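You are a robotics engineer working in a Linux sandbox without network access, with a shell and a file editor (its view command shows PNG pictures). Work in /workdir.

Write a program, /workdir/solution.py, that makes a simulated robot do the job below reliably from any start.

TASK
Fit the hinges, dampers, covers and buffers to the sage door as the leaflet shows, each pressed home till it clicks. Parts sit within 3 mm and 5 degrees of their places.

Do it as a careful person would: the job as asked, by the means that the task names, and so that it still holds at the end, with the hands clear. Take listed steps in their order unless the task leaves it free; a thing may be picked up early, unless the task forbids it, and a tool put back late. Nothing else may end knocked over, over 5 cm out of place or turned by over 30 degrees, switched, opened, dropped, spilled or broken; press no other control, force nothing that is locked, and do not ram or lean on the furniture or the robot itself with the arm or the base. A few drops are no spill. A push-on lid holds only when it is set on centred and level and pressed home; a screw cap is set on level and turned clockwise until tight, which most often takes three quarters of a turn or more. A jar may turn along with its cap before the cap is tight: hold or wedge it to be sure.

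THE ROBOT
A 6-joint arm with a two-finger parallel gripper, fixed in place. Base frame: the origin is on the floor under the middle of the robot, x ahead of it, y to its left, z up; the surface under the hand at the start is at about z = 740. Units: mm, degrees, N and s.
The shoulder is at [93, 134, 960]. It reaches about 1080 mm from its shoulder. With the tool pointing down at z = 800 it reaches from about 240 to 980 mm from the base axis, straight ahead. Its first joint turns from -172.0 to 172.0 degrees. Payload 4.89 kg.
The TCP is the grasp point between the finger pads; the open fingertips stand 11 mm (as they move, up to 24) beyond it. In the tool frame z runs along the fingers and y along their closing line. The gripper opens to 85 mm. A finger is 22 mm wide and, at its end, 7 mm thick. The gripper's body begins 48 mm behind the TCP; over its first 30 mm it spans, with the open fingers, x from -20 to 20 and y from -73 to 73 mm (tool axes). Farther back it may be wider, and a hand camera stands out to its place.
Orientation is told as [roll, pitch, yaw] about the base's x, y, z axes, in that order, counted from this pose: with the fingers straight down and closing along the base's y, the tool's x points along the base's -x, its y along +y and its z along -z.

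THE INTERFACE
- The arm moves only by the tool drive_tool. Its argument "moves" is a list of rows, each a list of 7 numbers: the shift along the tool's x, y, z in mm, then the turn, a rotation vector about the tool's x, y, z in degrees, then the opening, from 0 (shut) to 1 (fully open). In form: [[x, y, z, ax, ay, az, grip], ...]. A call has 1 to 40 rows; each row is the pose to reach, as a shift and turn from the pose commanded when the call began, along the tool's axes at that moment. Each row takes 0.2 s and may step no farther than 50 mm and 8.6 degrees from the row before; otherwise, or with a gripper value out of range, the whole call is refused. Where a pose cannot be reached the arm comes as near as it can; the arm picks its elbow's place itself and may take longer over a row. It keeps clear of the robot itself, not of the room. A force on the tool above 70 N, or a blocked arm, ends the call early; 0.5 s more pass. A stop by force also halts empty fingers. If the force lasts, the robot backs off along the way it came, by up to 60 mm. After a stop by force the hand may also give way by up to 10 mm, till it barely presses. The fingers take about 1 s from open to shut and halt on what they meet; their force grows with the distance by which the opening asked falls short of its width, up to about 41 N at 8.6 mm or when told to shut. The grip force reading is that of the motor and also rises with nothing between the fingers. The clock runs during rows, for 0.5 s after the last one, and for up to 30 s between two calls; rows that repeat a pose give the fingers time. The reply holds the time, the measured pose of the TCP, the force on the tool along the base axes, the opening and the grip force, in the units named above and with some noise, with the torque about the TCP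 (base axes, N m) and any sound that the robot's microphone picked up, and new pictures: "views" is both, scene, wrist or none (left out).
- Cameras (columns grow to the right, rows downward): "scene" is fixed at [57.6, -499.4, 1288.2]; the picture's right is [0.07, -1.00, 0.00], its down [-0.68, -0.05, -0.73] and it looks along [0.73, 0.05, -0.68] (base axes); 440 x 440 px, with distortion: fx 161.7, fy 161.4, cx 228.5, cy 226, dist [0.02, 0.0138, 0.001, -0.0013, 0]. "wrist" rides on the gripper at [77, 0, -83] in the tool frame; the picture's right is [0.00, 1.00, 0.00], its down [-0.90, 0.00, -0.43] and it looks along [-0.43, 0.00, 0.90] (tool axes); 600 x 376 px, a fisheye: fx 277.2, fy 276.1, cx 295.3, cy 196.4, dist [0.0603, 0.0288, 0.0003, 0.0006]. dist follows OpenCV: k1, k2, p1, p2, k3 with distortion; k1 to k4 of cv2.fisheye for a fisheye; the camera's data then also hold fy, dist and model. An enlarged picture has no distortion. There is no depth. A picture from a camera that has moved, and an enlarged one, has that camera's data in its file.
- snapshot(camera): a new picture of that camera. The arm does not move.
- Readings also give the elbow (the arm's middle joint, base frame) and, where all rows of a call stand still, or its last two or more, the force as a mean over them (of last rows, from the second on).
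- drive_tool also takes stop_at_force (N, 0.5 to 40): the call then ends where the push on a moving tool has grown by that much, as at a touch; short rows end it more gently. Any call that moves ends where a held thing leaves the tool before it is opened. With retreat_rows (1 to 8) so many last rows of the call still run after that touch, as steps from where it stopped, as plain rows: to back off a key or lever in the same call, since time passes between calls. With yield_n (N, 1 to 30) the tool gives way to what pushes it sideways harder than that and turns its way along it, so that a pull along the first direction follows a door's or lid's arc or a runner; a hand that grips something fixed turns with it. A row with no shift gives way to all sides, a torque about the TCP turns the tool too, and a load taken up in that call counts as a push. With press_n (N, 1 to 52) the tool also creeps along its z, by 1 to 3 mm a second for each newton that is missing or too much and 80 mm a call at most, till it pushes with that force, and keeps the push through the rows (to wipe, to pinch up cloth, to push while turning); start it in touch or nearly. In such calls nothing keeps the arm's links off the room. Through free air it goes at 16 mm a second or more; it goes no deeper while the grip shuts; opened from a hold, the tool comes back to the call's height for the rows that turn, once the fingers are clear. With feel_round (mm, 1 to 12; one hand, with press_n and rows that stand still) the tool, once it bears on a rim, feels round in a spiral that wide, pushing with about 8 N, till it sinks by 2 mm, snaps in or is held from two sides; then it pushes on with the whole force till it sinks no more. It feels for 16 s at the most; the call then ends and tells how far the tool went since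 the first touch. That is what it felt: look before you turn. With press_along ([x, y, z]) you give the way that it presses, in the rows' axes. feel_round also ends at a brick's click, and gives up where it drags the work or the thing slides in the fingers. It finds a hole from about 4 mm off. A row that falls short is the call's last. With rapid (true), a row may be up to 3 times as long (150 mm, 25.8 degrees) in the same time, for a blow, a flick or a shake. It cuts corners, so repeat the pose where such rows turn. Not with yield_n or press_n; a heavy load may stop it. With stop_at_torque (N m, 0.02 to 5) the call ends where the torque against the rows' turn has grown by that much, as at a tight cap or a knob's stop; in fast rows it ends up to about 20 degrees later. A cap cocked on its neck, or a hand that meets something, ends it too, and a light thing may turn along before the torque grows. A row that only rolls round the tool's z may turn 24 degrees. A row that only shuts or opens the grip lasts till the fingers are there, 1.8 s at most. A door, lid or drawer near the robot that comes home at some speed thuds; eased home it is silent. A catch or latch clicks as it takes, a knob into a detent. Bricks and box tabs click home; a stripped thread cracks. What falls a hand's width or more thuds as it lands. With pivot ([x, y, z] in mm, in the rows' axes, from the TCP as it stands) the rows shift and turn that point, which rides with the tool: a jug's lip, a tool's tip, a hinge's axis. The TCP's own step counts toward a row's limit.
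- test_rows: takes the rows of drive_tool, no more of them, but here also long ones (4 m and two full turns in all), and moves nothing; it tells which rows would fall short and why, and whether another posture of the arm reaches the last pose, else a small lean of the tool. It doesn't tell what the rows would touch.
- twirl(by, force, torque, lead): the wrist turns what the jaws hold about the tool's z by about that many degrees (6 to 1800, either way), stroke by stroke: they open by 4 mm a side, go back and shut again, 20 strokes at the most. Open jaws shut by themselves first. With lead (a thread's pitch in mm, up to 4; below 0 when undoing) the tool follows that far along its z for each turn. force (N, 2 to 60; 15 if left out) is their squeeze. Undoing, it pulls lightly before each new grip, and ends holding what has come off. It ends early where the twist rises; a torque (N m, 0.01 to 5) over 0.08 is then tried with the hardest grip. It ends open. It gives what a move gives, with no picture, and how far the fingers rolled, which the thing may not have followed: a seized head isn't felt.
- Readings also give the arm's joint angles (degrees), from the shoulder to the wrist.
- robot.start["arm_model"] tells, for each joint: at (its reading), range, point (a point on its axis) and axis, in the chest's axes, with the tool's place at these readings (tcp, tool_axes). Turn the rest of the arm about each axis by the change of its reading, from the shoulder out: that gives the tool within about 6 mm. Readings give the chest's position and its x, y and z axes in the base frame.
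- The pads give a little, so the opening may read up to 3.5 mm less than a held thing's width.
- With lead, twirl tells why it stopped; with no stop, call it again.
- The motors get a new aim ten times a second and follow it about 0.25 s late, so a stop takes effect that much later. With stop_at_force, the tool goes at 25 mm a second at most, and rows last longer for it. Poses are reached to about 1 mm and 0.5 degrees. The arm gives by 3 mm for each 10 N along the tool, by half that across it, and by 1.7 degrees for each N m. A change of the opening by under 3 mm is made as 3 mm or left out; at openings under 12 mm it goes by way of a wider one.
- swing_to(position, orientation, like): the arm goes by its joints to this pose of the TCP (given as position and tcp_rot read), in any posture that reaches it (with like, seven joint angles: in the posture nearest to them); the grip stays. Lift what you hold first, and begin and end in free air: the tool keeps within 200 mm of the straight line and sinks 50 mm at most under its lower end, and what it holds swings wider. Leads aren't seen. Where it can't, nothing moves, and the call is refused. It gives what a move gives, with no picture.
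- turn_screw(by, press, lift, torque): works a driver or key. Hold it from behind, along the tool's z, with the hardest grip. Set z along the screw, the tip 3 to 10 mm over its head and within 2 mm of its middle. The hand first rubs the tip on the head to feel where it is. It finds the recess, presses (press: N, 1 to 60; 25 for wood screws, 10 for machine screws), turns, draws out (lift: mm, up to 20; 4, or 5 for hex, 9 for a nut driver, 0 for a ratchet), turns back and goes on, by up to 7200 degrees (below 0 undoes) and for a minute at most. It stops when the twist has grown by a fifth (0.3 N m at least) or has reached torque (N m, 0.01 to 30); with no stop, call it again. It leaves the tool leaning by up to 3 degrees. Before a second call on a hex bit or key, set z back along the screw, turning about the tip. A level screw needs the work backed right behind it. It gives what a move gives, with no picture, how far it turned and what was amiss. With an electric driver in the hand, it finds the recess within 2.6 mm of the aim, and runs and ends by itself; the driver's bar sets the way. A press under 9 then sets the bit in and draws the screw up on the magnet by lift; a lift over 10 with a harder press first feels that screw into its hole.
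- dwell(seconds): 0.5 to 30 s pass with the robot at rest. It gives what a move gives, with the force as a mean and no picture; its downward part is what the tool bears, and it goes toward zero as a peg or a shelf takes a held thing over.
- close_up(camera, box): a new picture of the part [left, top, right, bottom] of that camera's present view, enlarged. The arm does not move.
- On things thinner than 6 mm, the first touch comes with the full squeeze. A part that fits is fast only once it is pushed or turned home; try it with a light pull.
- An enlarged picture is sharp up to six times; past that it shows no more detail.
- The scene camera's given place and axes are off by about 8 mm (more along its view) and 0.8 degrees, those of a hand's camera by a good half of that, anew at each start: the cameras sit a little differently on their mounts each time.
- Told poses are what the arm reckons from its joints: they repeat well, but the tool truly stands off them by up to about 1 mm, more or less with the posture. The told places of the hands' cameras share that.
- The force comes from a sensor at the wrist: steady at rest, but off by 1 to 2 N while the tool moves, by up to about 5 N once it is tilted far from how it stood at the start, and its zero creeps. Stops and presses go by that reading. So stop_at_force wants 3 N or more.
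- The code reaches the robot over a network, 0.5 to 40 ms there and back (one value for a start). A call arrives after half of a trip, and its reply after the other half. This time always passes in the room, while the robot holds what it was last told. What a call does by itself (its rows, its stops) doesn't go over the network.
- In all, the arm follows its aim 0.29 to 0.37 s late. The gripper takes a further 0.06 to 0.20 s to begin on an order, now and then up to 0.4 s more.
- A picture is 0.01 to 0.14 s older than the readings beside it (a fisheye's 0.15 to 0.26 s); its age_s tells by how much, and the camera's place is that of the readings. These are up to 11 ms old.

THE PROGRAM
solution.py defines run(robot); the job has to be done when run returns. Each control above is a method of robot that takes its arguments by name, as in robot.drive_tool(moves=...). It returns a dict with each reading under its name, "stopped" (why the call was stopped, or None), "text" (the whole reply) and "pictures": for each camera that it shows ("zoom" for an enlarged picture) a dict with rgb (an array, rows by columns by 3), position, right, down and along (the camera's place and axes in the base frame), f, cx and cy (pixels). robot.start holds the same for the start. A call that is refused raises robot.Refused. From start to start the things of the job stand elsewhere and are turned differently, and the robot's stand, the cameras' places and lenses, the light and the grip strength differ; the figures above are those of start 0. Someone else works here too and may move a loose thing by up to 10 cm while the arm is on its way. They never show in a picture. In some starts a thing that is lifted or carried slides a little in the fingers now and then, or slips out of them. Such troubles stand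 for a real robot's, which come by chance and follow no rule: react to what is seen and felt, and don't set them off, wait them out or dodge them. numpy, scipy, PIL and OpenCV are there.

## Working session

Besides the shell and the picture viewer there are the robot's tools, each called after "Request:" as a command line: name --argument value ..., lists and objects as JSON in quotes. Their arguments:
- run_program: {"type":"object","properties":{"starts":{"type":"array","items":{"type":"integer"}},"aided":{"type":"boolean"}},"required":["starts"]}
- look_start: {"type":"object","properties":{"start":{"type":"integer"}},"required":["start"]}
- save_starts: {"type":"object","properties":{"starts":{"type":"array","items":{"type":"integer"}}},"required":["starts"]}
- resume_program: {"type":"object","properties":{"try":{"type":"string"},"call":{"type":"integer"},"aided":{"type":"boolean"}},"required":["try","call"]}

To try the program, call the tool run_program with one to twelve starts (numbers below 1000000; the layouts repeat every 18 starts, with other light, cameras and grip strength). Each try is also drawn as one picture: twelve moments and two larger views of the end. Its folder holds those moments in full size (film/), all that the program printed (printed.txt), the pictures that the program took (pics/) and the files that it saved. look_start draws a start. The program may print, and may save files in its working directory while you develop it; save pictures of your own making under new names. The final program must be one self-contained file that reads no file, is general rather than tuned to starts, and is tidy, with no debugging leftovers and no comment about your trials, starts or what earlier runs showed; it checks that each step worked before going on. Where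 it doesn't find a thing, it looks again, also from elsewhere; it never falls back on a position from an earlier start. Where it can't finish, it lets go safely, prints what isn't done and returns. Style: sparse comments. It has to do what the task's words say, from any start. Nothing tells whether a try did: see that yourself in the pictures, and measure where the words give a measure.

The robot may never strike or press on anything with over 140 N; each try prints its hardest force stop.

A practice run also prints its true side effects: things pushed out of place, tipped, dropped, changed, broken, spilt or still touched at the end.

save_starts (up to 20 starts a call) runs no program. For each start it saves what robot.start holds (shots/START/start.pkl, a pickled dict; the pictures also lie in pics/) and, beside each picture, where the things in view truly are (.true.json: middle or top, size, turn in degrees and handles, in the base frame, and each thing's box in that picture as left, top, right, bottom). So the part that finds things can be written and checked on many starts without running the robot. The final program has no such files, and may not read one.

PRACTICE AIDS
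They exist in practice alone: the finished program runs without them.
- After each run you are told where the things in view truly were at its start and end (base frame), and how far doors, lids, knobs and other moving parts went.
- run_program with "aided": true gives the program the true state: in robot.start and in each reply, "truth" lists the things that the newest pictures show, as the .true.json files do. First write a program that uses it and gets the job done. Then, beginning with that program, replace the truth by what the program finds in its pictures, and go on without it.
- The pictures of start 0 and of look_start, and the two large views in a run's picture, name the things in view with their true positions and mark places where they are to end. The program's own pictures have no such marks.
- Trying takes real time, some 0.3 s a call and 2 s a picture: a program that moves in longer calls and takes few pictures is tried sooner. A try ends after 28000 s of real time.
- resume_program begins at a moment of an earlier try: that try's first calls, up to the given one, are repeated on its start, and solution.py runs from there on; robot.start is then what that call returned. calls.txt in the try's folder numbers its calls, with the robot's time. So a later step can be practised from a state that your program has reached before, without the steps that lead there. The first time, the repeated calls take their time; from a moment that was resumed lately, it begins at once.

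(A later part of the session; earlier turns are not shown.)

```bash
cd /workdir && cat src/f_room.py src/g_door.py src/h_kinds.py
```

```text
# ---------------------------------------------------------------- getting about

class Trouble(Exception):
    """A step that didn't work."""


class Thing:
    """A shape at its place in the room. A part of the job also has a kind."""

    def __init__(self, shape, at, kind=None):
        self.shape, self.kind = shape, kind
        self.fitted = False
        self.seen = None
        self.move(at)

    def move(self, at):
        prisms = self.shape.prisms
        self.pose = at
        self.middle, self.corners = apply(at, self.shape.middle), apply(at, self.shape.corners)
        self.bounds = self.corners.min(0) - 90, self.corners.max(0) + 90
        self.normals = np.vstack([p.normals for p in prisms]) @ at[:3, :3].T
        # its sides count as a little wider, since its place isn't known exactly
        self.offsets = (np.concatenate([p.offsets for p in prisms]) + self.normals @ at[:3, 3]
                        + 1.2 * np.hypot(*self.normals[:, :2].T))
        self.starts = np.cumsum([0] + [len(p.offsets) for p in prisms[:-1]])

    def distances(self, points):
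        gap = np.full(len(points), np.inf)
        near = np.all((points > self.bounds[0]) & (points < self.bounds[1]), axis=1)
        if near.any():
            gap[near] = np.maximum.reduceat(points[near] @ self.normals.T - self.offsets, self.starts, axis=1).min(1)
        return gap


class Room:
    """What the arm has to keep clear of, and ways round it."""

    def __init__(self, arm):
        self.arm = arm
        self.table = TABLE
        self.things = []

    def add(self, shape, at, kind=None):
        self.things.append(Thing(shape, at, kind))
        return self.things[-1]

    def distances(self, points, without=()):
        return np.min([points[:, 2] - self.table] + [t.distances(points) for t in self.things if t not in without], axis=0)

    def ground(self, point):
        """The height of the table, the jig, the door or the hinge rest at a point."""
        tops = [apply(t.pose, p.corners)[:, 2].max() for t in self.things if t.shape in (JIG, REST) for p in t.shape.prisms]
        probes = np.array([(*point[:2], z - 0.5) for z in tops + [self.table]])
        return probes[self.distances(probes, [t for t in self.things if t.kind]) < 0, 2].max() + 0.5

    def clearance(self, q, balls, without=()):
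        """The least gap of the arm at joint angles q, with these balls on its tool."""
        T, links = self.arm.kin.forward(q)
        points = np.vstack([apply(T, balls[:, :3]), links[:, :3]])
        return float((self.distances(points, without) - np.r_[balls[:, 3], links[:, 3] + 5]).min())

    def arc(self, qa, qb, pace):
        """Joint angles evenly between two postures, each within a row of the last."""
        kin = self.arm.kin
        probes = [kin.forward(qa + (qb - qa) * k / 6)[0] for k in range(7)]
        steps = np.array([twist(inv(a) @ b) for a, b in zip(probes, probes[1:])])
        longest = max(np.linalg.norm(steps[:, :3], axis=1).max() / 44, np.linalg.norm(steps[:, 3:], axis=1).max() / 7.6)
        n = int(max(1, np.ceil(6 * longest / pace)))
        return [qa + (qb - qa) * k / n for k in range(1, n + 1)]

    def raised(self, T, z, side):
        """The posture for T lifted to z, drawn in as far as the reach asks."""
        kin = self.arm.kin
        inward = unit((kin.base - T[:3, 3]) * [1, 1, 0])
        for pull in (0, 10, 25, 50, 90):
            q = kin.solve(pose(inward * pull + EZ * max(0, z - T[2, 3])) @ T, side, 0.5)
            if q is not None:
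                return q
        return None

    def route(self, goal, balls, margin):
        """The postures to pass on the lowest free way from here to goal."""
        arm, kin = self.arm, self.arm.kin
        first, last = kin.inverse(arm.tool, arm.side), kin.inverse(goal, arm.side)
        if last is None:
            return None
        if first is None:
            first = arm.joints
        ends = [self.clearance(q, balls) for q in (first, last)]
        low = min(arm.tool[2, 3], goal[2, 3])
        for rise in (0, 20, 40, 65, 95, 130, 180, 240, 320):
            a, b = (first, last) if not rise else (self.raised(T, low + rise, arm.side) for T in (arm.tool, goal))
            if a is None or b is None:
                continue
            legs = [(first, a, min(margin, ends[0]) - 2), (a, b, margin if rise else min(margin, *ends) - 0.5),
                    (b, last, min(margin, ends[1]) - 2)]
            if all(self.clearance(q, balls) >= need for qa, qb, need in legs if np.abs(qa - qb).max() > 0.05
                   for q in self.arc(qa, qb, 0.45)):
                return [first, a, b, last]
        return None

    def travel(self, goal, opening=None, load=None, margin=14):
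        """Goes to goal through free air. load is the points of a held thing, in the tool's frame."""
        arm = self.arm
        balls = np.vstack([hand_balls(w) for w in {arm.width, arm.width if opening is None else opening}])
        if load is not None:
            balls = np.vstack([balls, np.c_[load, np.zeros(len(load))]])
        stops = self.route(goal, balls, margin)
        if stops is None:
            raise Trouble("no free way for the arm")
        pace = 2.0 if load is None else 1.0
        poses = []
        for qa, qb in zip(stops, stops[1:]):
            if np.abs(qa - qb).max() > 0.05:
                poses += poses[-1:] + [arm.kin.forward(q)[0] for q in self.arc(qa, qb, pace)]
        if not arm.follow(poses[:-1] + [goal], opening, settle=2, **({"rapid": True} if load is None else {})):
            raise Trouble("the arm was stopped on its way")
        if norm(arm.tool[:3, 3] - goal[:3, 3]) > 5:
            raise Trouble("the arm fell short")

    def viewpoint(self, target, distance, azimuth, elevation, above=12):
        """The tool's pose in which its camera looks along azimuth, down at target."""
        R = spin(EZ * azimuth) @ spin(EY * (elevation - above - 64.5)) @ DOWN
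        ray = spin(EZ * azimuth) @ spin(EY * elevation) @ EX
        return pose(np.asarray(target) - distance * ray - R @ self.arm.eye[:3, 3], R)

    def look_at(self, target, distance, azimuths, elevations, above=12, cost=None):
        """Goes to the best free viewpoint. Earlier elevations are preferred, and little turning."""
        arm, options = self.arm, []
        balls = hand_balls(OPEN)
        for rank, elevation in enumerate(elevations):
            for azimuth in azimuths:
                T = self.viewpoint(target, distance, azimuth, elevation, above)
                q = arm.kin.solve(T, arm.side)
                if q is not None and self.clearance(q, balls) > 25:
                    options.append((60 * rank + 0.2 * np.abs(q - arm.joints).max() + (cost(azimuth) if cost else 0), T))
        for _, T in sorted(options, key=lambda option: option[0])[:4]:
            if self.route(T, balls, 14):
                return self.travel(T, OPEN)
        raise Trouble("no place to look from")


# ---------------------------------------------------------------- the door

def ring(centre, radius, n=12):
    a = np.arange(n) * 2 * np.pi / n
    return np.asarray(centre) + radius * np.c_[np.cos(a), np.sin(a), np.zeros(n)]


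def hues(rgb, blur=1.2):
    """Warmth, greenness and lightness of each pixel."""
    r, g, b = np.log(cv2.GaussianBlur(rgb.astype(np.float32), (0, 0), blur) + 8).transpose(2, 0, 1)
    return np.dstack([r - b, g - (r + b) / 2, (r + g + b) / 3])


def table_hue(view):
    """The table's colour in a picture, as the measure for the camera's colour cast."""
    h = hues(view.rgb).reshape(-1, 3)
    h = h[h[:, 2] > 4.2]
    return np.median(h[h[:, 0] > np.percentile(h[:, 0], 90) - 0.15], axis=0)


def door_blob(view, x0, x1, y0, y1, step):
    """The largest sage patch at the door's height: its outline, and the holes in it."""
    rgb, seen = view.plan(shift(0, 0, TABLE + DOOR_HEIGHT), x0, x1, y0, y1, step)
    warm, green, light = (hues(rgb) - table_hue(view)).transpose(2, 0, 1)
    sage = (warm < -0.17) & (green > 0.05) & (light > -0.8) & seen
    mask = cv2.morphologyEx(sage.astype(np.uint8), cv2.MORPH_OPEN, np.ones((3, 3)))
    outlines = cv2.findContours(mask, cv2.RETR_EXTERNAL, cv2.CHAIN_APPROX_NONE)[0]
    outlines = [o for o in outlines if 15000 < cv2.contourArea(o) * step ** 2 < 130000]
    return max(outlines, key=cv2.contourArea)[:, 0] * step + np.float32([x0, y0]) if outlines else None


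def door_pose(view, near):
    """The door's pose from a picture that shows all of it."""
    outline = door_blob(view, near[0] - 400, near[0] + 400, near[1] - 400, near[1] + 400, 2)
    if outline is None:
        return None, near
    (x, y), (long, short), yaw = cv2.minAreaRect(outline.astype(np.float32))
    if long < short:
        long, short, yaw = short, long, yaw + 90
    if abs(long - 360) > 45 or abs(short - 220) > 45:
        return None, np.array([x, y])
    best = []
    for guess in (flat(x, y, TABLE + DOOR_HEIGHT, yaw + flip) for flip in (0, 180)):
        def place(d):
            return [inv(view.pose) @ guess @ flat(*d)]
        d, _ = align([(view, DOOR, [view.hand])], place, [10, 10, 10, 3], [10, 6, 4, 2.5, 1.5])
        fitted = guess @ flat(*d)
        _, share = align([(view, DOOR_HOLES, [view.hand])], lambda e: [inv(view.pose) @ fitted @ nudge(e)], [2, 2, 2, 0.5, 0.5, 0.5], [3, 1.5])
        best.append((share, fitted))
    share, fitted = max(best, key=lambda b: b[0])
    return (fitted if share > 0.5 else None), np.array([x, y])


def find_door(arm, room):
    """Finds the door, first roughly from the scene camera, then from above."""
    outline = door_blob(View(arm.robot.start["pictures"]["scene"]), -300, 1100, -1100, 1100, 5)
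    leads = [] if outline is None else [np.array(cv2.minAreaRect(outline.astype(np.float32))[0])]
    leads += [680 * np.array([np.cos(a), np.sin(a)]) for a in np.radians([0, 40, -40, 80, -80])]
    for near in leads:
        for _ in range(3):
            azimuth = heading(near)
            room.look_at([*near, TABLE + DOOR_HEIGHT], 400, [azimuth], [80, 70, 60], 10)
            view = arm.picture(ring([*near, TABLE + DOOR_HEIGHT], 290))
            door, seen = door_pose(view, near)
            if door is not None:
                return door, view
            if norm(seen - near) < 20:
                break
            near = seen
    raise Trouble("the door was not found")


def feel_door(arm, room, door):
    """The door's pose, with its height taken by a touch of the shut fingers."""
    spot = door @ shift(0, 80, fingertip(0)) @ GRIP
    room.travel(spot @ shift(0, 0, -25), 0)
    if arm.follow(arm.line(spot @ shift(0, 0, 15), 3), stop_at_force=4):
        raise Trouble("the door was not felt")
    rise = arm.tool[2, 3] - spot[2, 3]
    arm.follow(arm.line(arm.tool @ shift(0, 0, -25)), settle=0)
    return shift(0, 0, rise) @ door


def calibrate(arm, room, door, first):
    """Finds how the hand camera truly sits, from the door's holes seen from several sides."""
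    views = [first]
    ahead = heading(door[:3, 1])
    left, right = (apply(door, [*b, 0]) for b in BORES)
    for spot, azimuth, elevation in ((right, -85, 50), (right, 0, 78), (left, 0, 48), (left, 85, 50)):
        room.look_at(spot, 190, [ahead + azimuth * k for k in (1, 0.8, 0.6)], [elevation, 60, 70],
                     cost=lambda a: abs(a - ahead - azimuth))
        views.append(arm.picture(ring(spot, 42)))
    jobs = [(v, DOOR, [v.hand]) for v in views]

    def place(x):
        return [inv(v.tool @ nudge(play) @ arm.mount @ nudge(x[:6])) @ door @ flat(*x[6:10])
                for v, play in zip(views, x[10:].reshape(-1, 6))]

    spread = [6, 6, 8, 0.7, 0.7, 0.7, 8, 8, 0.05, 1] + [0.15, 0.15, 0.15, 0.03, 0.03, 0.03] * len(views)
    x, share = align(jobs, place, spread, [12, 9, 6, 4, 2.5, 1.5, 1, 0.8])
    arm.fix = nudge(x[:6])
    return door @ flat(*x[6:10]), share


# ---------------------------------------------------------------- the kinds of parts

class Jaw:
    """Two opposite faces to hold a part by.

    size is a face's half extent across and along the fingers, depth how far past its middle the tips go.
    """

    def __init__(self, middle, width, size, depth, axes=np.eye(4)):
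        self.frame = shift(*middle) @ axes @ GRIP
        self.width, self.depth = width, depth
        self.face = apply(self.frame, [(x, 0, z) for x in np.linspace(-size[0], size[0], 11)
                                       for z in np.linspace(-size[1], size[1], 11)])


class Kind:
    """A kind of part.

    downs are the ways it may lie, as the direction in its own frame that points down, the usual ones first.
    turns leave it as it is; twins leave it looking much the same. It is fitted with its first jaw, at one
    of the pitches, and pressed home at spot.
    """

    def __init__(self, name, shape, light, downs, jaws, spot, usual=1, turns=(0,), twins=(), hold=0.35, pitches=(0, 10, -10, 20, -20)):
        self.name, self.shape, self.light, self.jaws, self.spot, self.pitches = name, shape, light, jaws, spot, pitches
        self.usual, self.hold = usual, hold
        self.turns = [turn(EZ, a) for a in turns]
        self.twins = [turn(EZ, a) for a in twins]
        self.rests = [resting(shape, down) for down in downs]


def resting(shape, down):
    """The pose of a shape that lies over the origin of a level plane."""
    T = turn(unit(np.cross(down, -EZ) + 1e-6 * EX), angle(down, -EZ))
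    x, y, _ = apply(T, shape.middle)
    return shift(-x, -y, -apply(T, shape.corners)[:, 2].min()) @ T


CROSS = turn(EZ, 90)
HINGES = Kind("hinge", HINGE, (-0.9, 0.9),
              [(0, 0.3, -0.954), -EZ, (0, -0.35, -0.94), (0.3, 0.2, -0.93), (-0.3, 0.2, -0.93),
               EZ, (0.68, 0, 0.73), (-0.68, 0, 0.73), (0.97, 0.26, 0), (-0.97, 0.26, 0), (0, -0.56, 0.83)],
              [Jaw((0, y, 15), 17.8, (11, 7), 6) for y in (28, 46, 64)], (0, -12, 2), usual=5)
CUP_COVERS = Kind("cup cover", CUP_COVER, (-2.5, -0.3), [-EZ, EZ, -EY, EY],
                  [Jaw((0, 0, 0.5), 67.6, (11, 4), 2.8), Jaw((0, 0, 0.5), 22.6, (11, 4), 2.8, CROSS)],
                  (0, -1, 4.5), twins=(180,))
DAMPERS = Kind("damper", DAMPER, (-1.1, 0.3), [-EZ, EZ, EX, -EX, EY],
               [Jaw((0, 0, 2.6), 23.4, (12, 10), 6.6), Jaw((0, 0, 2.6), 20.9, (12, 11), 9, turn(EY, 90))],
               (0, 0, 13.1), twins=(180,))
ARM_COVERS = Kind("arm cover", ARM_COVER, (-2.5, -0.3), [-EZ, EZ, EY, EX],
                  [Jaw((0, 0, -2.2), 23.4, (12, 5.7), 3.8), Jaw((0, 0, -2.2), 27.8, (11, 5.7), 3.8, CROSS)],
                  (0, 0.5, 3.5), turns=(0, 180), twins=(90,))
BUFFERS = Kind("buffer", BUFFER, (-0.8, 0.9), [EX, EZ],
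               [Jaw((0, 0, 3.1), 12.3, (0, 3), 4), Jaw((0, 0, -3.8), 4.7, (0, 2.2), 3)],
               (0, 0, 9.2), usual=2, hold=0.7, turns=range(0, 360, 10), pitches=(0, 80, -80))
KINDS = [HINGES, CUP_COVERS, DAMPERS, ARM_COVERS, BUFFERS]
```

```bash
cd /workdir && cat src/i_sight.py src/j_plan.py; cat dev.py x_dev.py x_k.py
```

```text
# ---------------------------------------------------------------- finding things

# how far a pose may be off: on the level, in height, in tilt and in heading
LYING, LEANING = (4, 0.2, 0.1, 8), (5, 6, 9, 8)
Spot = namedtuple("Spot", "patch uv point area radius light levels whole")


class Sight:
    """Finds the things on the table, and keeps the room's list of them true."""

    def __init__(self, arm, room, door, hue):
        self.arm, self.room, self.door, self.hue = arm, room, door, hue

    def scale(self, view):
        """Pixels to the millimetre in the middle of a picture."""
        return view.f[0] / norm(view.onto(view.centre, self.room.table)[0] - view.pose[:3, 3])

    def screens(self, view, spot, without=()):
        near = [t for t in self.room.things if t not in without and t.distances(spot[None])[0] < 60]
        return [view.hand] + [(t.shape, inv(view.pose) @ t.pose) for t in near]

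    def fit(self, views, shape, guess, spread, reaches, without=()):
        """The pose near guess in which a shape fits the pictures, and the share of its edges that do."""
        middle = apply(guess, shape.middle)

        def moved(x):
            return shift(*middle) @ nudge(x) @ shift(*-middle) @ guess

        jobs = [(view, shape, self.screens(view, middle, without)) for view in views]
        x, share = align(jobs, lambda x: [inv(view.pose) @ moved(x) for view in views], np.array(spread)[[0, 0, 1, 2, 2, 3]], reaches)
        return moved(x), share

    def grey(self, view, without=()):
        """The pixels that are neither table, wood nor door, nor belong to a known thing."""
        tones = hues(view.rgb, 1.0) - self.hue
        warm, green, light = tones.transpose(2, 0, 1)
        small = np.clip(cv2.resize(warm, (100, 100), interpolation=cv2.INTER_AREA) * 200 + 128, 0, 255)
        window = min(61, int(self.scale(view) * 90 * 100 / view.size[0]) | 1)
        around = (cv2.resize(cv2.medianBlur(small.astype(np.uint8), window), warm.shape[::-1]) - 128.0) / 200
        back = inv(view.pose)
        on_door = view.silhouette(SLAB, back @ self.door, 3)
        mask = (warm < -0.11) & np.where(on_door, (green < 0.04) | (light < -0.7), (warm < around - 0.07) | (warm < -0.2))
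        mask &= ~view.silhouette(*view.hand, 6) & ~view.silhouette(SCREWS, back @ self.door, 2)
        for thing in self.room.things:
            if thing not in without and thing.shape not in (JIG, REST):
                mask &= ~view.silhouette(thing.shape, back @ thing.pose, 5)
        return cv2.morphologyEx(mask.astype(np.uint8), cv2.MORPH_OPEN, np.ones((3, 3))), tones

    def spots(self, view):
        """The unexplained grey patches of a part's size, largest first."""
        mask, tones = self.grey(view)
        eye = view.pose[:3, 3]
        join = int(7 * self.scale(view)) | 1
        count, labels = cv2.connectedComponents(cv2.morphologyEx(mask, cv2.MORPH_CLOSE, np.ones((join, join))))
        bench = (tones[..., 0] > -0.12) | view.silhouette(SLAB, inv(view.pose) @ self.door)
        hand = view.silhouette(*view.hand, 8)
        found = []
        for label in range(1, count):
            patch = (labels == label) & (mask > 0)
            uv = np.argwhere(patch)[:, ::-1]
            if len(uv) < 20 or view.rays(uv.mean(0))[0, 2] > -0.4:
                continue
            middle = (uv.min(0) + uv.max(0)) / 2
            levels = [z for z in self.room.table + np.array([40, 46, 12, 9, 0])
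                      if any(abs(self.room.ground(p) - z) < 1 for p in ring(view.onto(middle, z + 6)[0], 5, 4))]
            point = view.onto(middle, max(levels, default=self.room.table) + 8)[0]
            pixel = norm(point - eye) / view.f[0] * (view.rays(middle)[0] @ view.pose[:3, 2]) ** 1.5
            area, radius = len(uv) * pixel ** 2, np.linalg.norm(uv - middle, axis=1).max() * pixel
            rim = (cv2.dilate(patch.astype(np.uint8), np.ones((11, 11))) > 0) & (labels != label)
            if 40 < area < 6500 and radius < 120 and bench[rim].mean() > 0.55 and norm(point[:2]) < 1200:
                found.append(Spot(patch, middle, point, area, radius, np.median(tones[patch][:, 2]),
                                  levels or [self.room.table], view.inside(uv, 2).all() and not hand[patch].any()))
        return sorted(found, key=lambda spot: -spot.area)

    def identify(self, view, spot, kinds):
        """The kind and the pose of the part that makes a spot, or None."""
        edge_map = view.edge_map(max(2, round(1.3 * self.scale(view))))
        mask = self.grey(view)[0] > 0
        best = (0.55, None)
        for usual, level in ((True, True), (False, True), (True, False)):
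            for kind in kinds:
                size = norm(np.ptp(kind.shape.corners, axis=0)) / 2
                if not kind.light[0] < spot.light < kind.light[1] or not 0.4 * size < spot.radius < 4 * size:
                    continue
                reach = max(0.3 * size, spot.radius - 0.5 * size, 0.9 * size - spot.radius)
                spread = LYING if level and kind is not HINGES else LEANING
                for rest, z in product(kind.rests[:kind.usual] if usual else kind.rests[kind.usual:], spot.levels):
                    x, y, _ = view.onto(spot.uv, z + apply(rest, kind.shape.middle)[2] + 5 * (kind is HINGES))[0]
                    guesses = [flat(x, y, z + 5 * (kind is HINGES), yaw) @ rest for yaw in range(0, 360, 10)]
                    for guess in search(view, edge_map, kind.shape, guesses, reach, max(1.5, reach / 9))[:3]:
                        T, share = self.fit([view], kind.shape, guess, spread, [1 + size / 14, 1 + size / 20, 2, 1.5, 1, 1])
                        covered = view.silhouette(kind.shape, inv(view.pose) @ T)
                        filled = mask[covered].mean() / (0.55 if kind is HINGES else 0.8) if covered.any() else 0
                        score = share * min(1, filled) * (0.6 + 0.4 * covered[spot.patch].mean()) + 0.06 * (usual + level - 1)
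                        if score > best[0]:
                            best = (score, (kind, T))
            if best[0] > (0.85 if usual and best[1] and best[1][0] is not HINGES else 0.7):
                break
        self.score = best[0]
        return best[1]

    def fixture(self, views, shape, guesses, reach):
        """The best fit of a large thing that stands on the table, from a search in the first picture."""
        found = search(views[0], views[0].edge_map(4), shape, guesses, reach, 6)[:4]
        return max((self.fit(views, shape, T, [8, 0.2, 0.1, 4], [8, 5, 3, 2]) for T in found), key=lambda f: f[1])

    def wood(self, view):
        """The area and the middle of the largest patch of wood beside the jig."""
        warm, green, _ = (hues(view.rgb, 2.0) - self.hue).transpose(2, 0, 1)
        mask = (warm > -0.06) & (green > 0.025) & ~view.silhouette(JIG, inv(view.pose) @ self.door, 5)
        mask = cv2.morphologyEx((mask & ~view.silhouette(*view.hand, 6)).astype(np.uint8), cv2.MORPH_OPEN, np.ones((9, 9)))
        count, _, stats, middles = cv2.connectedComponentsWithStats(mask)
        patches = [(stats[i, 4], view.onto(middles[i], self.room.table + 12)[0]) for i in range(1, count)]
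        return max([p for p in patches if norm(p[1][:2]) < 1200], key=lambda p: p[0], default=(0, None))


# ---------------------------------------------------------------- choosing grips

# grip is the tool's pose in the part's frame; goal is where the part is then taken
Plan = namedtuple("Plan", "cost grip width opening skew goal")
GAP = 0.6


class Planner:
    """Finds grips that serve both to pick a part up and to put it down."""

    def __init__(self, arm, room):
        self.arm, self.room = arm, room

    def depth(self, T, widths, most, part):
        """How far the tool can go on from T, up to most, with the fingertips clear of all but the part."""
        tips = np.vstack([hand_balls(w)[hand_balls(w)[:, 3] == 0, :3] for w in widths])
        for depths in (np.array([most]), np.arange(most, -3, -0.25)):
            points = apply(T, tips) + depths[:, None, None] * T[:3, 2]
            clear = self.room.distances(points.reshape(-1, 3), [part]).reshape(len(depths), -1).min(1) >= GAP
            if clear.any():
                return depths[clear.argmax()]
        return -np.inf

    def leeway(self, T, widths, part):
        """The least gap of the hand and the wrist at T; below zero if there is no way down to T."""
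        balls = np.vstack([hand_balls(w) for w in widths])
        for rise in (40, 22, 10, 0):
            q = self.arm.kin.solve(shift(0, 0, rise) @ T, self.arm.side)
            if q is None or self.room.clearance(q, balls, [part]) < GAP - 0.01:
                return -1
        return self.room.clearance(q, balls[balls[:, 3] > 0], [part])

    def candidates(self, kind, start, fitting):
        """Grips, as yet at no depth, that point down on a part lying at start. The plainest come first."""
        found = []
        offsets = (0, 4.5, -4.5) if fitting and kind is not BUFFERS else (0, 4.5, -4.5, 9, -9)
        for (rank, jaw), same in product(enumerate(kind.jaws[:1] if fitting else kind.jaws), kind.turns):
            frame = start @ same @ jaw.frame
            if abs(frame[2, 1]) > (0.6 if kind is HINGES else 0.1):
                continue
            for pitch, flip in product(kind.pitches if fitting else range(-180, 180, 10), (0, 180)):
                lean = angle((frame @ turn(EY, pitch))[:3, 2], -EZ)
                for skew in (0,) if fitting or lean > 15 or len(kind.turns) > 2 and start[2, 2] < -0.9 else (0, 20, -20, 40, -40):
                    for offset in offsets if lean < 85 else ():
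                        cost = 25 * rank + 0.5 * lean + abs(pitch) * fitting + flip / 12 + abs(offset) + 2.5 * abs(skew)
                        found.append((cost, jaw, same, skew, (pitch, flip, offset)))
        return sorted(found, key=lambda c: c[0])

    def plan(self, part, start, goals, fitting):
        """The best plan that takes a part from start to one of the goals, or None."""
        kind, kin, side, best = part.kind, self.arm.kin, self.arm.side, None
        itself = Thing(kind.shape, start)
        goals = np.array([goal @ same for goal in goals for same in kind.turns])
        for cost, jaw, same, skew, (pitch, flip, offset) in self.candidates(kind, start, fitting):
            if best and cost >= best.cost:
                break
            grip = jaw.frame @ turn(EY, pitch) @ turn(EZ, flip + skew) @ shift(offset, 0, -fingertip(jaw.width))
            T = start @ same @ grip
            ends = goals @ grip
            usable = (ends[:, 2, 2] < -0.1) & (np.abs(ends[:, 2, 1]) < 0.05 + 0.3 * bool(skew))
            if skew:
                usable &= np.abs(ends[:, 2, 2] - T[2, 2]) < 0.03
            # the depth from which each point of the face lies under the pads
            face = apply(inv(grip), jaw.face)
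            covered = np.sort(np.where(np.abs(face[:, 0]) < 11, face[:, 2] - fingertip(jaw.width) + 1, np.inf))
            needed = covered[int(len(covered) * kind.hold)]
            if needed > jaw.depth or not usable.any() or kin.solve(T, side) is None:
                continue
            for slack in (20, 9):
                widths = (jaw.width, min(jaw.width + slack / 2, OPEN - 1), min(jaw.width + slack, OPEN - 1))
                depth = self.depth(T, widths, jaw.depth, part)
                if depth < needed:
                    continue
                balls = hand_balls(widths[2] if skew else jaw.width + 3.8)
                if (itself.distances(apply(T @ shift(0, 0, depth), balls[:, :3])) < balls[:, 3] - 3.5 * (balls[:, 3] > 0)).any():
                    continue
                leeway = self.leeway(T @ shift(0, 0, depth), widths, part)
                if leeway < 0:
                    continue
                outset = cost + 10 * (slack < 20) + 2 * max(0, 6 - leeway)
                for goal, end in zip(goals[usable], ends[usable]):
                    q = kin.solve(end, side)
                    if q is None:
                        continue
                    total = outset + 0.3 * angle(end[:3, 2], -EZ) + 20 * abs(np.cos(np.radians(q[4])))
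                    if best and total + 60 * np.mean(covered > depth) >= best.cost:
                        continue
                    both = self.depth(end, (jaw.width, jaw.width + 9), depth, part)
                    spare = self.leeway(end @ shift(0, 0, both), (jaw.width, jaw.width + 9), part) if both >= needed else -1
                    total += 60 * np.mean(covered > both) + 2 * max(0, 8 - spare)
                    if spare >= 0 and (not best or total < best.cost - 1):
                        best = Plan(total, same @ grip @ shift(0, 0, both), jaw.width, widths[2], skew, goal @ inv(same))
                break
        return best


import pickle,glob,json,time,sys,os
for _f in sorted(glob.glob('/workdir/src/*.py')): exec(compile(open(_f).read(),_f,'exec'))
np.set_printoptions(precision=2,suppress=True,linewidth=170)
def load(f,fix=None):
    o=pickle.load(open(f,'rb')); v=View(list(o['pictures'].values())[0],fix); v.o=o; return v
def loadpng(f,fix=None):
    d=json.load(open(f[:-4]+'.json')); d['rgb']=cv2.imread(f)[...,::-1].copy(); return View(d,fix)
def overlay(view,items,up=1,crop=False):
    im=cv2.resize(view.rgb[...,::-1],None,fx=up,fy=up,interpolation=cv2.INTER_CUBIC); allp=[]
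    for shape,T,screens in items:
        m=match_edges(view,shape,T,0.6,screens)
        if m is None: continue
        allp.append(m['uv'])
        for uv,f,s in zip(m['uv'],m['found'],m['sure']):
            good=s>.3 and abs(f)<max(1.2,.3*m['scale'])
            cv2.circle(im,tuple(np.round(((uv+.5)*up-.5)*16).astype(int)),14,(0,255,0) if good else (0,0,255),-1,cv2.LINE_AA,4)
    if crop and allp:
        p=np.vstack(allp)*up; c=(p.min(0)+p.max(0))/2; h=int((p.max(0)-p.min(0)).max()/2+15)
        im=cv2.getRectSubPix(im,(2*h,2*h),tuple(map(float,c)))
    return im
def grid(ims,cols,out,size=None,labels=None):
    if size: ims=[cv2.resize(i,(size,int(size*i.shape[0]/i.shape[1])),interpolation=cv2.INTER_AREA if i.shape[1]>size else cv2.INTER_CUBIC) for i in ims]
    h=max(i.shape[0] for i in ims); w=max(i.shape[1] for i in ims); rows=(len(ims)+cols-1)//cols
    o=np.zeros((rows*h,cols*w,3),np.uint8)
    for k,i in enumerate(ims):
        o[k//cols*h:k//cols*h+i.shape[0],k%cols*w:k%cols*w+i.shape[1]]=i if i.ndim==3 else i[...,None]
        if labels: cv2.putText(o,str(labels[k]),(k%cols*w+4,k//cols*h+16),0,.5,(255,0,0),1,cv2.LINE_AA)
    cv2.imwrite(out,o)
def loadv(f,fix=None):
    d=pickle.load(open(f,'rb')); t=d['told']
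    v=View(dict(position=t[:3,3],right=t[:3,0],down=t[:3,1],along=t[:3,2],rgb=d['rgb'],f=d['f'][0],fy=d['f'][1],cx=d['centre'][0],cy=d['centre'][1]),d['fix'] if fix is None else fix)
    v.tool=d['tool']; v.mount=d['mount']; v.width=d['width']; v.fix=d['fix'] if fix is None else fix
    v.hand=(finger_shape(d['width']),inv(d['mount']@v.fix)); return v
RUNS={s:f'/workdir/runs/016_start{s}' if s in (0,1,2,3,4,5,6,8) else f'/workdir/runs/017_start{s}' for s in range(18)}
def data(s):
    d=pickle.load(open(RUNS[s]+'/door.pkl','rb')); fs=sorted(glob.glob(RUNS[s]+'/v*.pkl')); n=len(fs)-len(d['log'])
    d['first']=loadv(fs[n-5],d['fix']); d['views']=[(tag,loadv(f),t) for (tag,t),f in zip(d['log'],fs[n:])]
    return d
class FakeArm:
    def __init__(s,start):
        s.kin=Kinematics(start); s.side=1
def room_of(s,known=True):
    d=data(s); arm=FakeArm(pickle.load(open('/workdir/shots/4/start.pkl','rb'))); room=Room(arm); room.add(JIG,d['door']); room.table=d['door'][2,3]-46
    for o in d['seen'] if known else []:
        if o['name']=='hinge rest': room.add(REST,flat(*o['centre'][:2],room.table,o['yaw']))
        if o['name']=='hinge leaflet': room.add(LEAFLET,flat(*o['centre'][:2],room.table,o['yaw']))
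    return d,arm,room
TRUE={'press-in hinge':HINGES,'cup cover':CUP_COVERS,'hinge damper':DAMPERS,'arm cover':ARM_COVERS,'door buffer':BUFFERS}


import pickle, os
np.set_printoptions(precision=2,suppress=True,linewidth=170)
def wrap(arm):
    pic=arm.picture; n=[0]
    def picture(*a,**k):
        v=pic(*a,**k); pickle.dump(dict(told=v.told,rgb=v.rgb,f=v.f,centre=v.centre,tool=v.tool,width=arm.width,mount=arm.mount,fix=arm.fix),open(f'v{n[0]:03d}.pkl','wb')); n[0]+=1
        return v
    arm.picture=picture
def save_state(name,arm,room,**kw):
    pickle.dump(dict(kin=vars(arm.kin),lens=vars(arm.lens),mount=arm.mount,fix=arm.fix,opening=arm.opening,fixed=room.fixed,kw=kw),open(name+'.state','wb'))
def load_state(robot,path):
    s=pickle.load(open(path,'rb'))
    arm=Arm.__new__(Arm); arm.robot=robot; arm.kin=Kinematics.__new__(Kinematics); vars(arm.kin).update(s['kin'])
    arm.lens=View.__new__(View); vars(arm.lens).update(s['lens']); arm.mount=s['mount']; arm.fix=s['fix']; arm.opening=s['opening']; arm.clicks=0
    arm.take(robot.dwell(seconds=0.5)); arm.aim=arm.tool; room=Room(arm); room.fixed=s['fixed']; wrap(arm)
    return arm,room,s['kw']
def show(arm,tag,frame=None):
    t=arm.reply['text']
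    extra=[l for l in t.split('\n') if not l.startswith(('t:','position','tcp_rot','force:','torque','gripper_','joint','elbow','chest'))]
    print(tag,'t',arm.reply['t'],twist(arm.tool if frame is None else inv(frame)@arm.tool),'F',np.array(arm.reply['force']),np.array(arm.reply['torque']),'w',arm.width,arm.reply['gripper_force'],' | '.join(extra))
def save_overlay(name,view,items):
    im=view.rgb[...,::-1].copy()
    for shape,T,screens in items:
        m=match_edges(view,shape,T,0.6,screens)
        if m is None: continue
        for uv,f,s in zip(m['uv'],m['found'],m['sure']):
            good=s>.3 and abs(f)<max(1.2,.3*m['scale'])
            cv2.circle(im,tuple(np.round(uv*16).astype(int)),14,(0,255,0) if good else (0,0,255),-1,cv2.LINE_AA,4)
    cv2.imwrite(name+'.png',im)
def lying(shape,R,x,y,yaw,z):
    T=turn(EZ,yaw)@R
    m=apply(T,shape.middle)
    return shift(x-m[0],y-m[1],z-apply(T,shape.corners)[:,2].min())@T
def fitw(views,shape,guess,spread,reaches):
    x,share=align([(v,shape,[v.hand]) for v in views],lambda x:[inv(v.pose)@shift(*x[:3])@guess@nudge(np.r_[0,0,0,x[3:]]) for v in views],spread,reaches)
    return shift(*x[:3])@guess@nudge(np.r_[0,0,0,x[3:]]),share

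NAMES=dict(hinge='press-in hinge',cup='cup cover',damper='hinge damper',armc='arm cover',buffer='door buffer')
def truth(arm,name,near):
    t=arm.last['truth']; t=t['things'] if isinstance(t,dict) else t
    t=[o for o in t if o['name']==NAMES[name]]
    return min(t,key=lambda o:norm(np.array(o['centre'])-near)) if t else None
KIND=dict(hinge=(HINGE,17.8,45,28,9,(0,0,0)),cup=(CUP_COVER,67.6,82,0,-2.3,(0,-12.4,3.5)),damper=(DAMPER,23.4,45,0,-4,(0,28.8,22)),armc=(ARM_COVER,23.4,45,0,-6,(0,60.9,22)))
def setup(robot):
    arm=Arm(robot); room=Room(arm); wrap(arm)
    room.table=TABLE+200
    door,first=find_door(arm,room)
    room.table=TABLE
    room.add('jig',JIG,door); room.add('leaflet',[box(-400,400,190,600,-46,230,gap=999)],door)
    door=feel_door(arm,room,shift(0,0,786-door[2,3])@door); print('felt',door[2,3])
    door,share=calibrate(arm,room,door,first)
    print(twist(door),twist(arm.fix),share)
    return arm,room,door
def pick(arm,room,name,H):
    shape,w,op,gy,tz,off=KIND[name]
    c=apply(H,shape.middle)
    room.look_at(c,200,[heading(c)+d for d in (0,40,-40)],[60])
    v1=arm.picture(ring(c,65))
    sp=[5,5,3,4,4,5] if name=='hinge' else [5,5,.05,.05,.05,5]
    H,share=fitw([v1],shape,H,sp,[6,4,2.5,1.5,1]); print(name,twist(H),share)
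    grip=shift(0,gy,tz+fingertip(w))@GRIP
    room.travel(H@grip@shift(0,0,-40),op)
    v2=arm.picture(apply(H,shape.corners),20)
    H,share=fitw([v2],shape,H,np.array(sp)*[1,1,.2,.2,.2,1],[3,2,1.5,1,0.7]); print(twist(H),share)
    if share<.4:
        arm.robot.snapshot(camera='scene'); arm.last=arm.robot.snapshot(camera='wrist'); t=truth(arm,name,c); print('moved',t)
        return pick(arm,room,name,lying(shape,turn(EX,-17.4 if name=='hinge' else 0),*t['centre'][:2],t['yaw'],739.5))
    save_overlay(name+'1',v2,[(shape,inv(v2.pose)@H,[v2.hand])])
    arm.follow(arm.line(H@grip),stop_at_force=8); show(arm,'down',H@grip)
    arm.follow([H@grip],0); show(arm,'shut',H@grip)
    G=inv(arm.tool)@H
    arm.follow(arm.line(shift(0,0,50)@arm.tool))
    return G
def inhand(arm,name,G,v):
    shape=KIND[name][0]
    x,share=align([(v,shape,[v.hand])],lambda x:[inv(arm.eye)@G@nudge(x)],[2,2,.1,.5,1,3],[3,2,1.5,1,.7]); print('in hand',x,share)
    return G@nudge(x)
def hover(arm,room,name,G,seat):
    shape,w,op,gy,tz,off=KIND[name]
    room.travel(seat@shift(0,30,35)@inv(G),load=apply(G,shape.corners))
    v=arm.picture(apply(arm.tool@G,shape.corners),20)
    G=inhand(arm,name,G,v)
    save_overlay(name+'2',v,[(shape,inv(arm.eye)@G,[v.hand])])
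    return G
```

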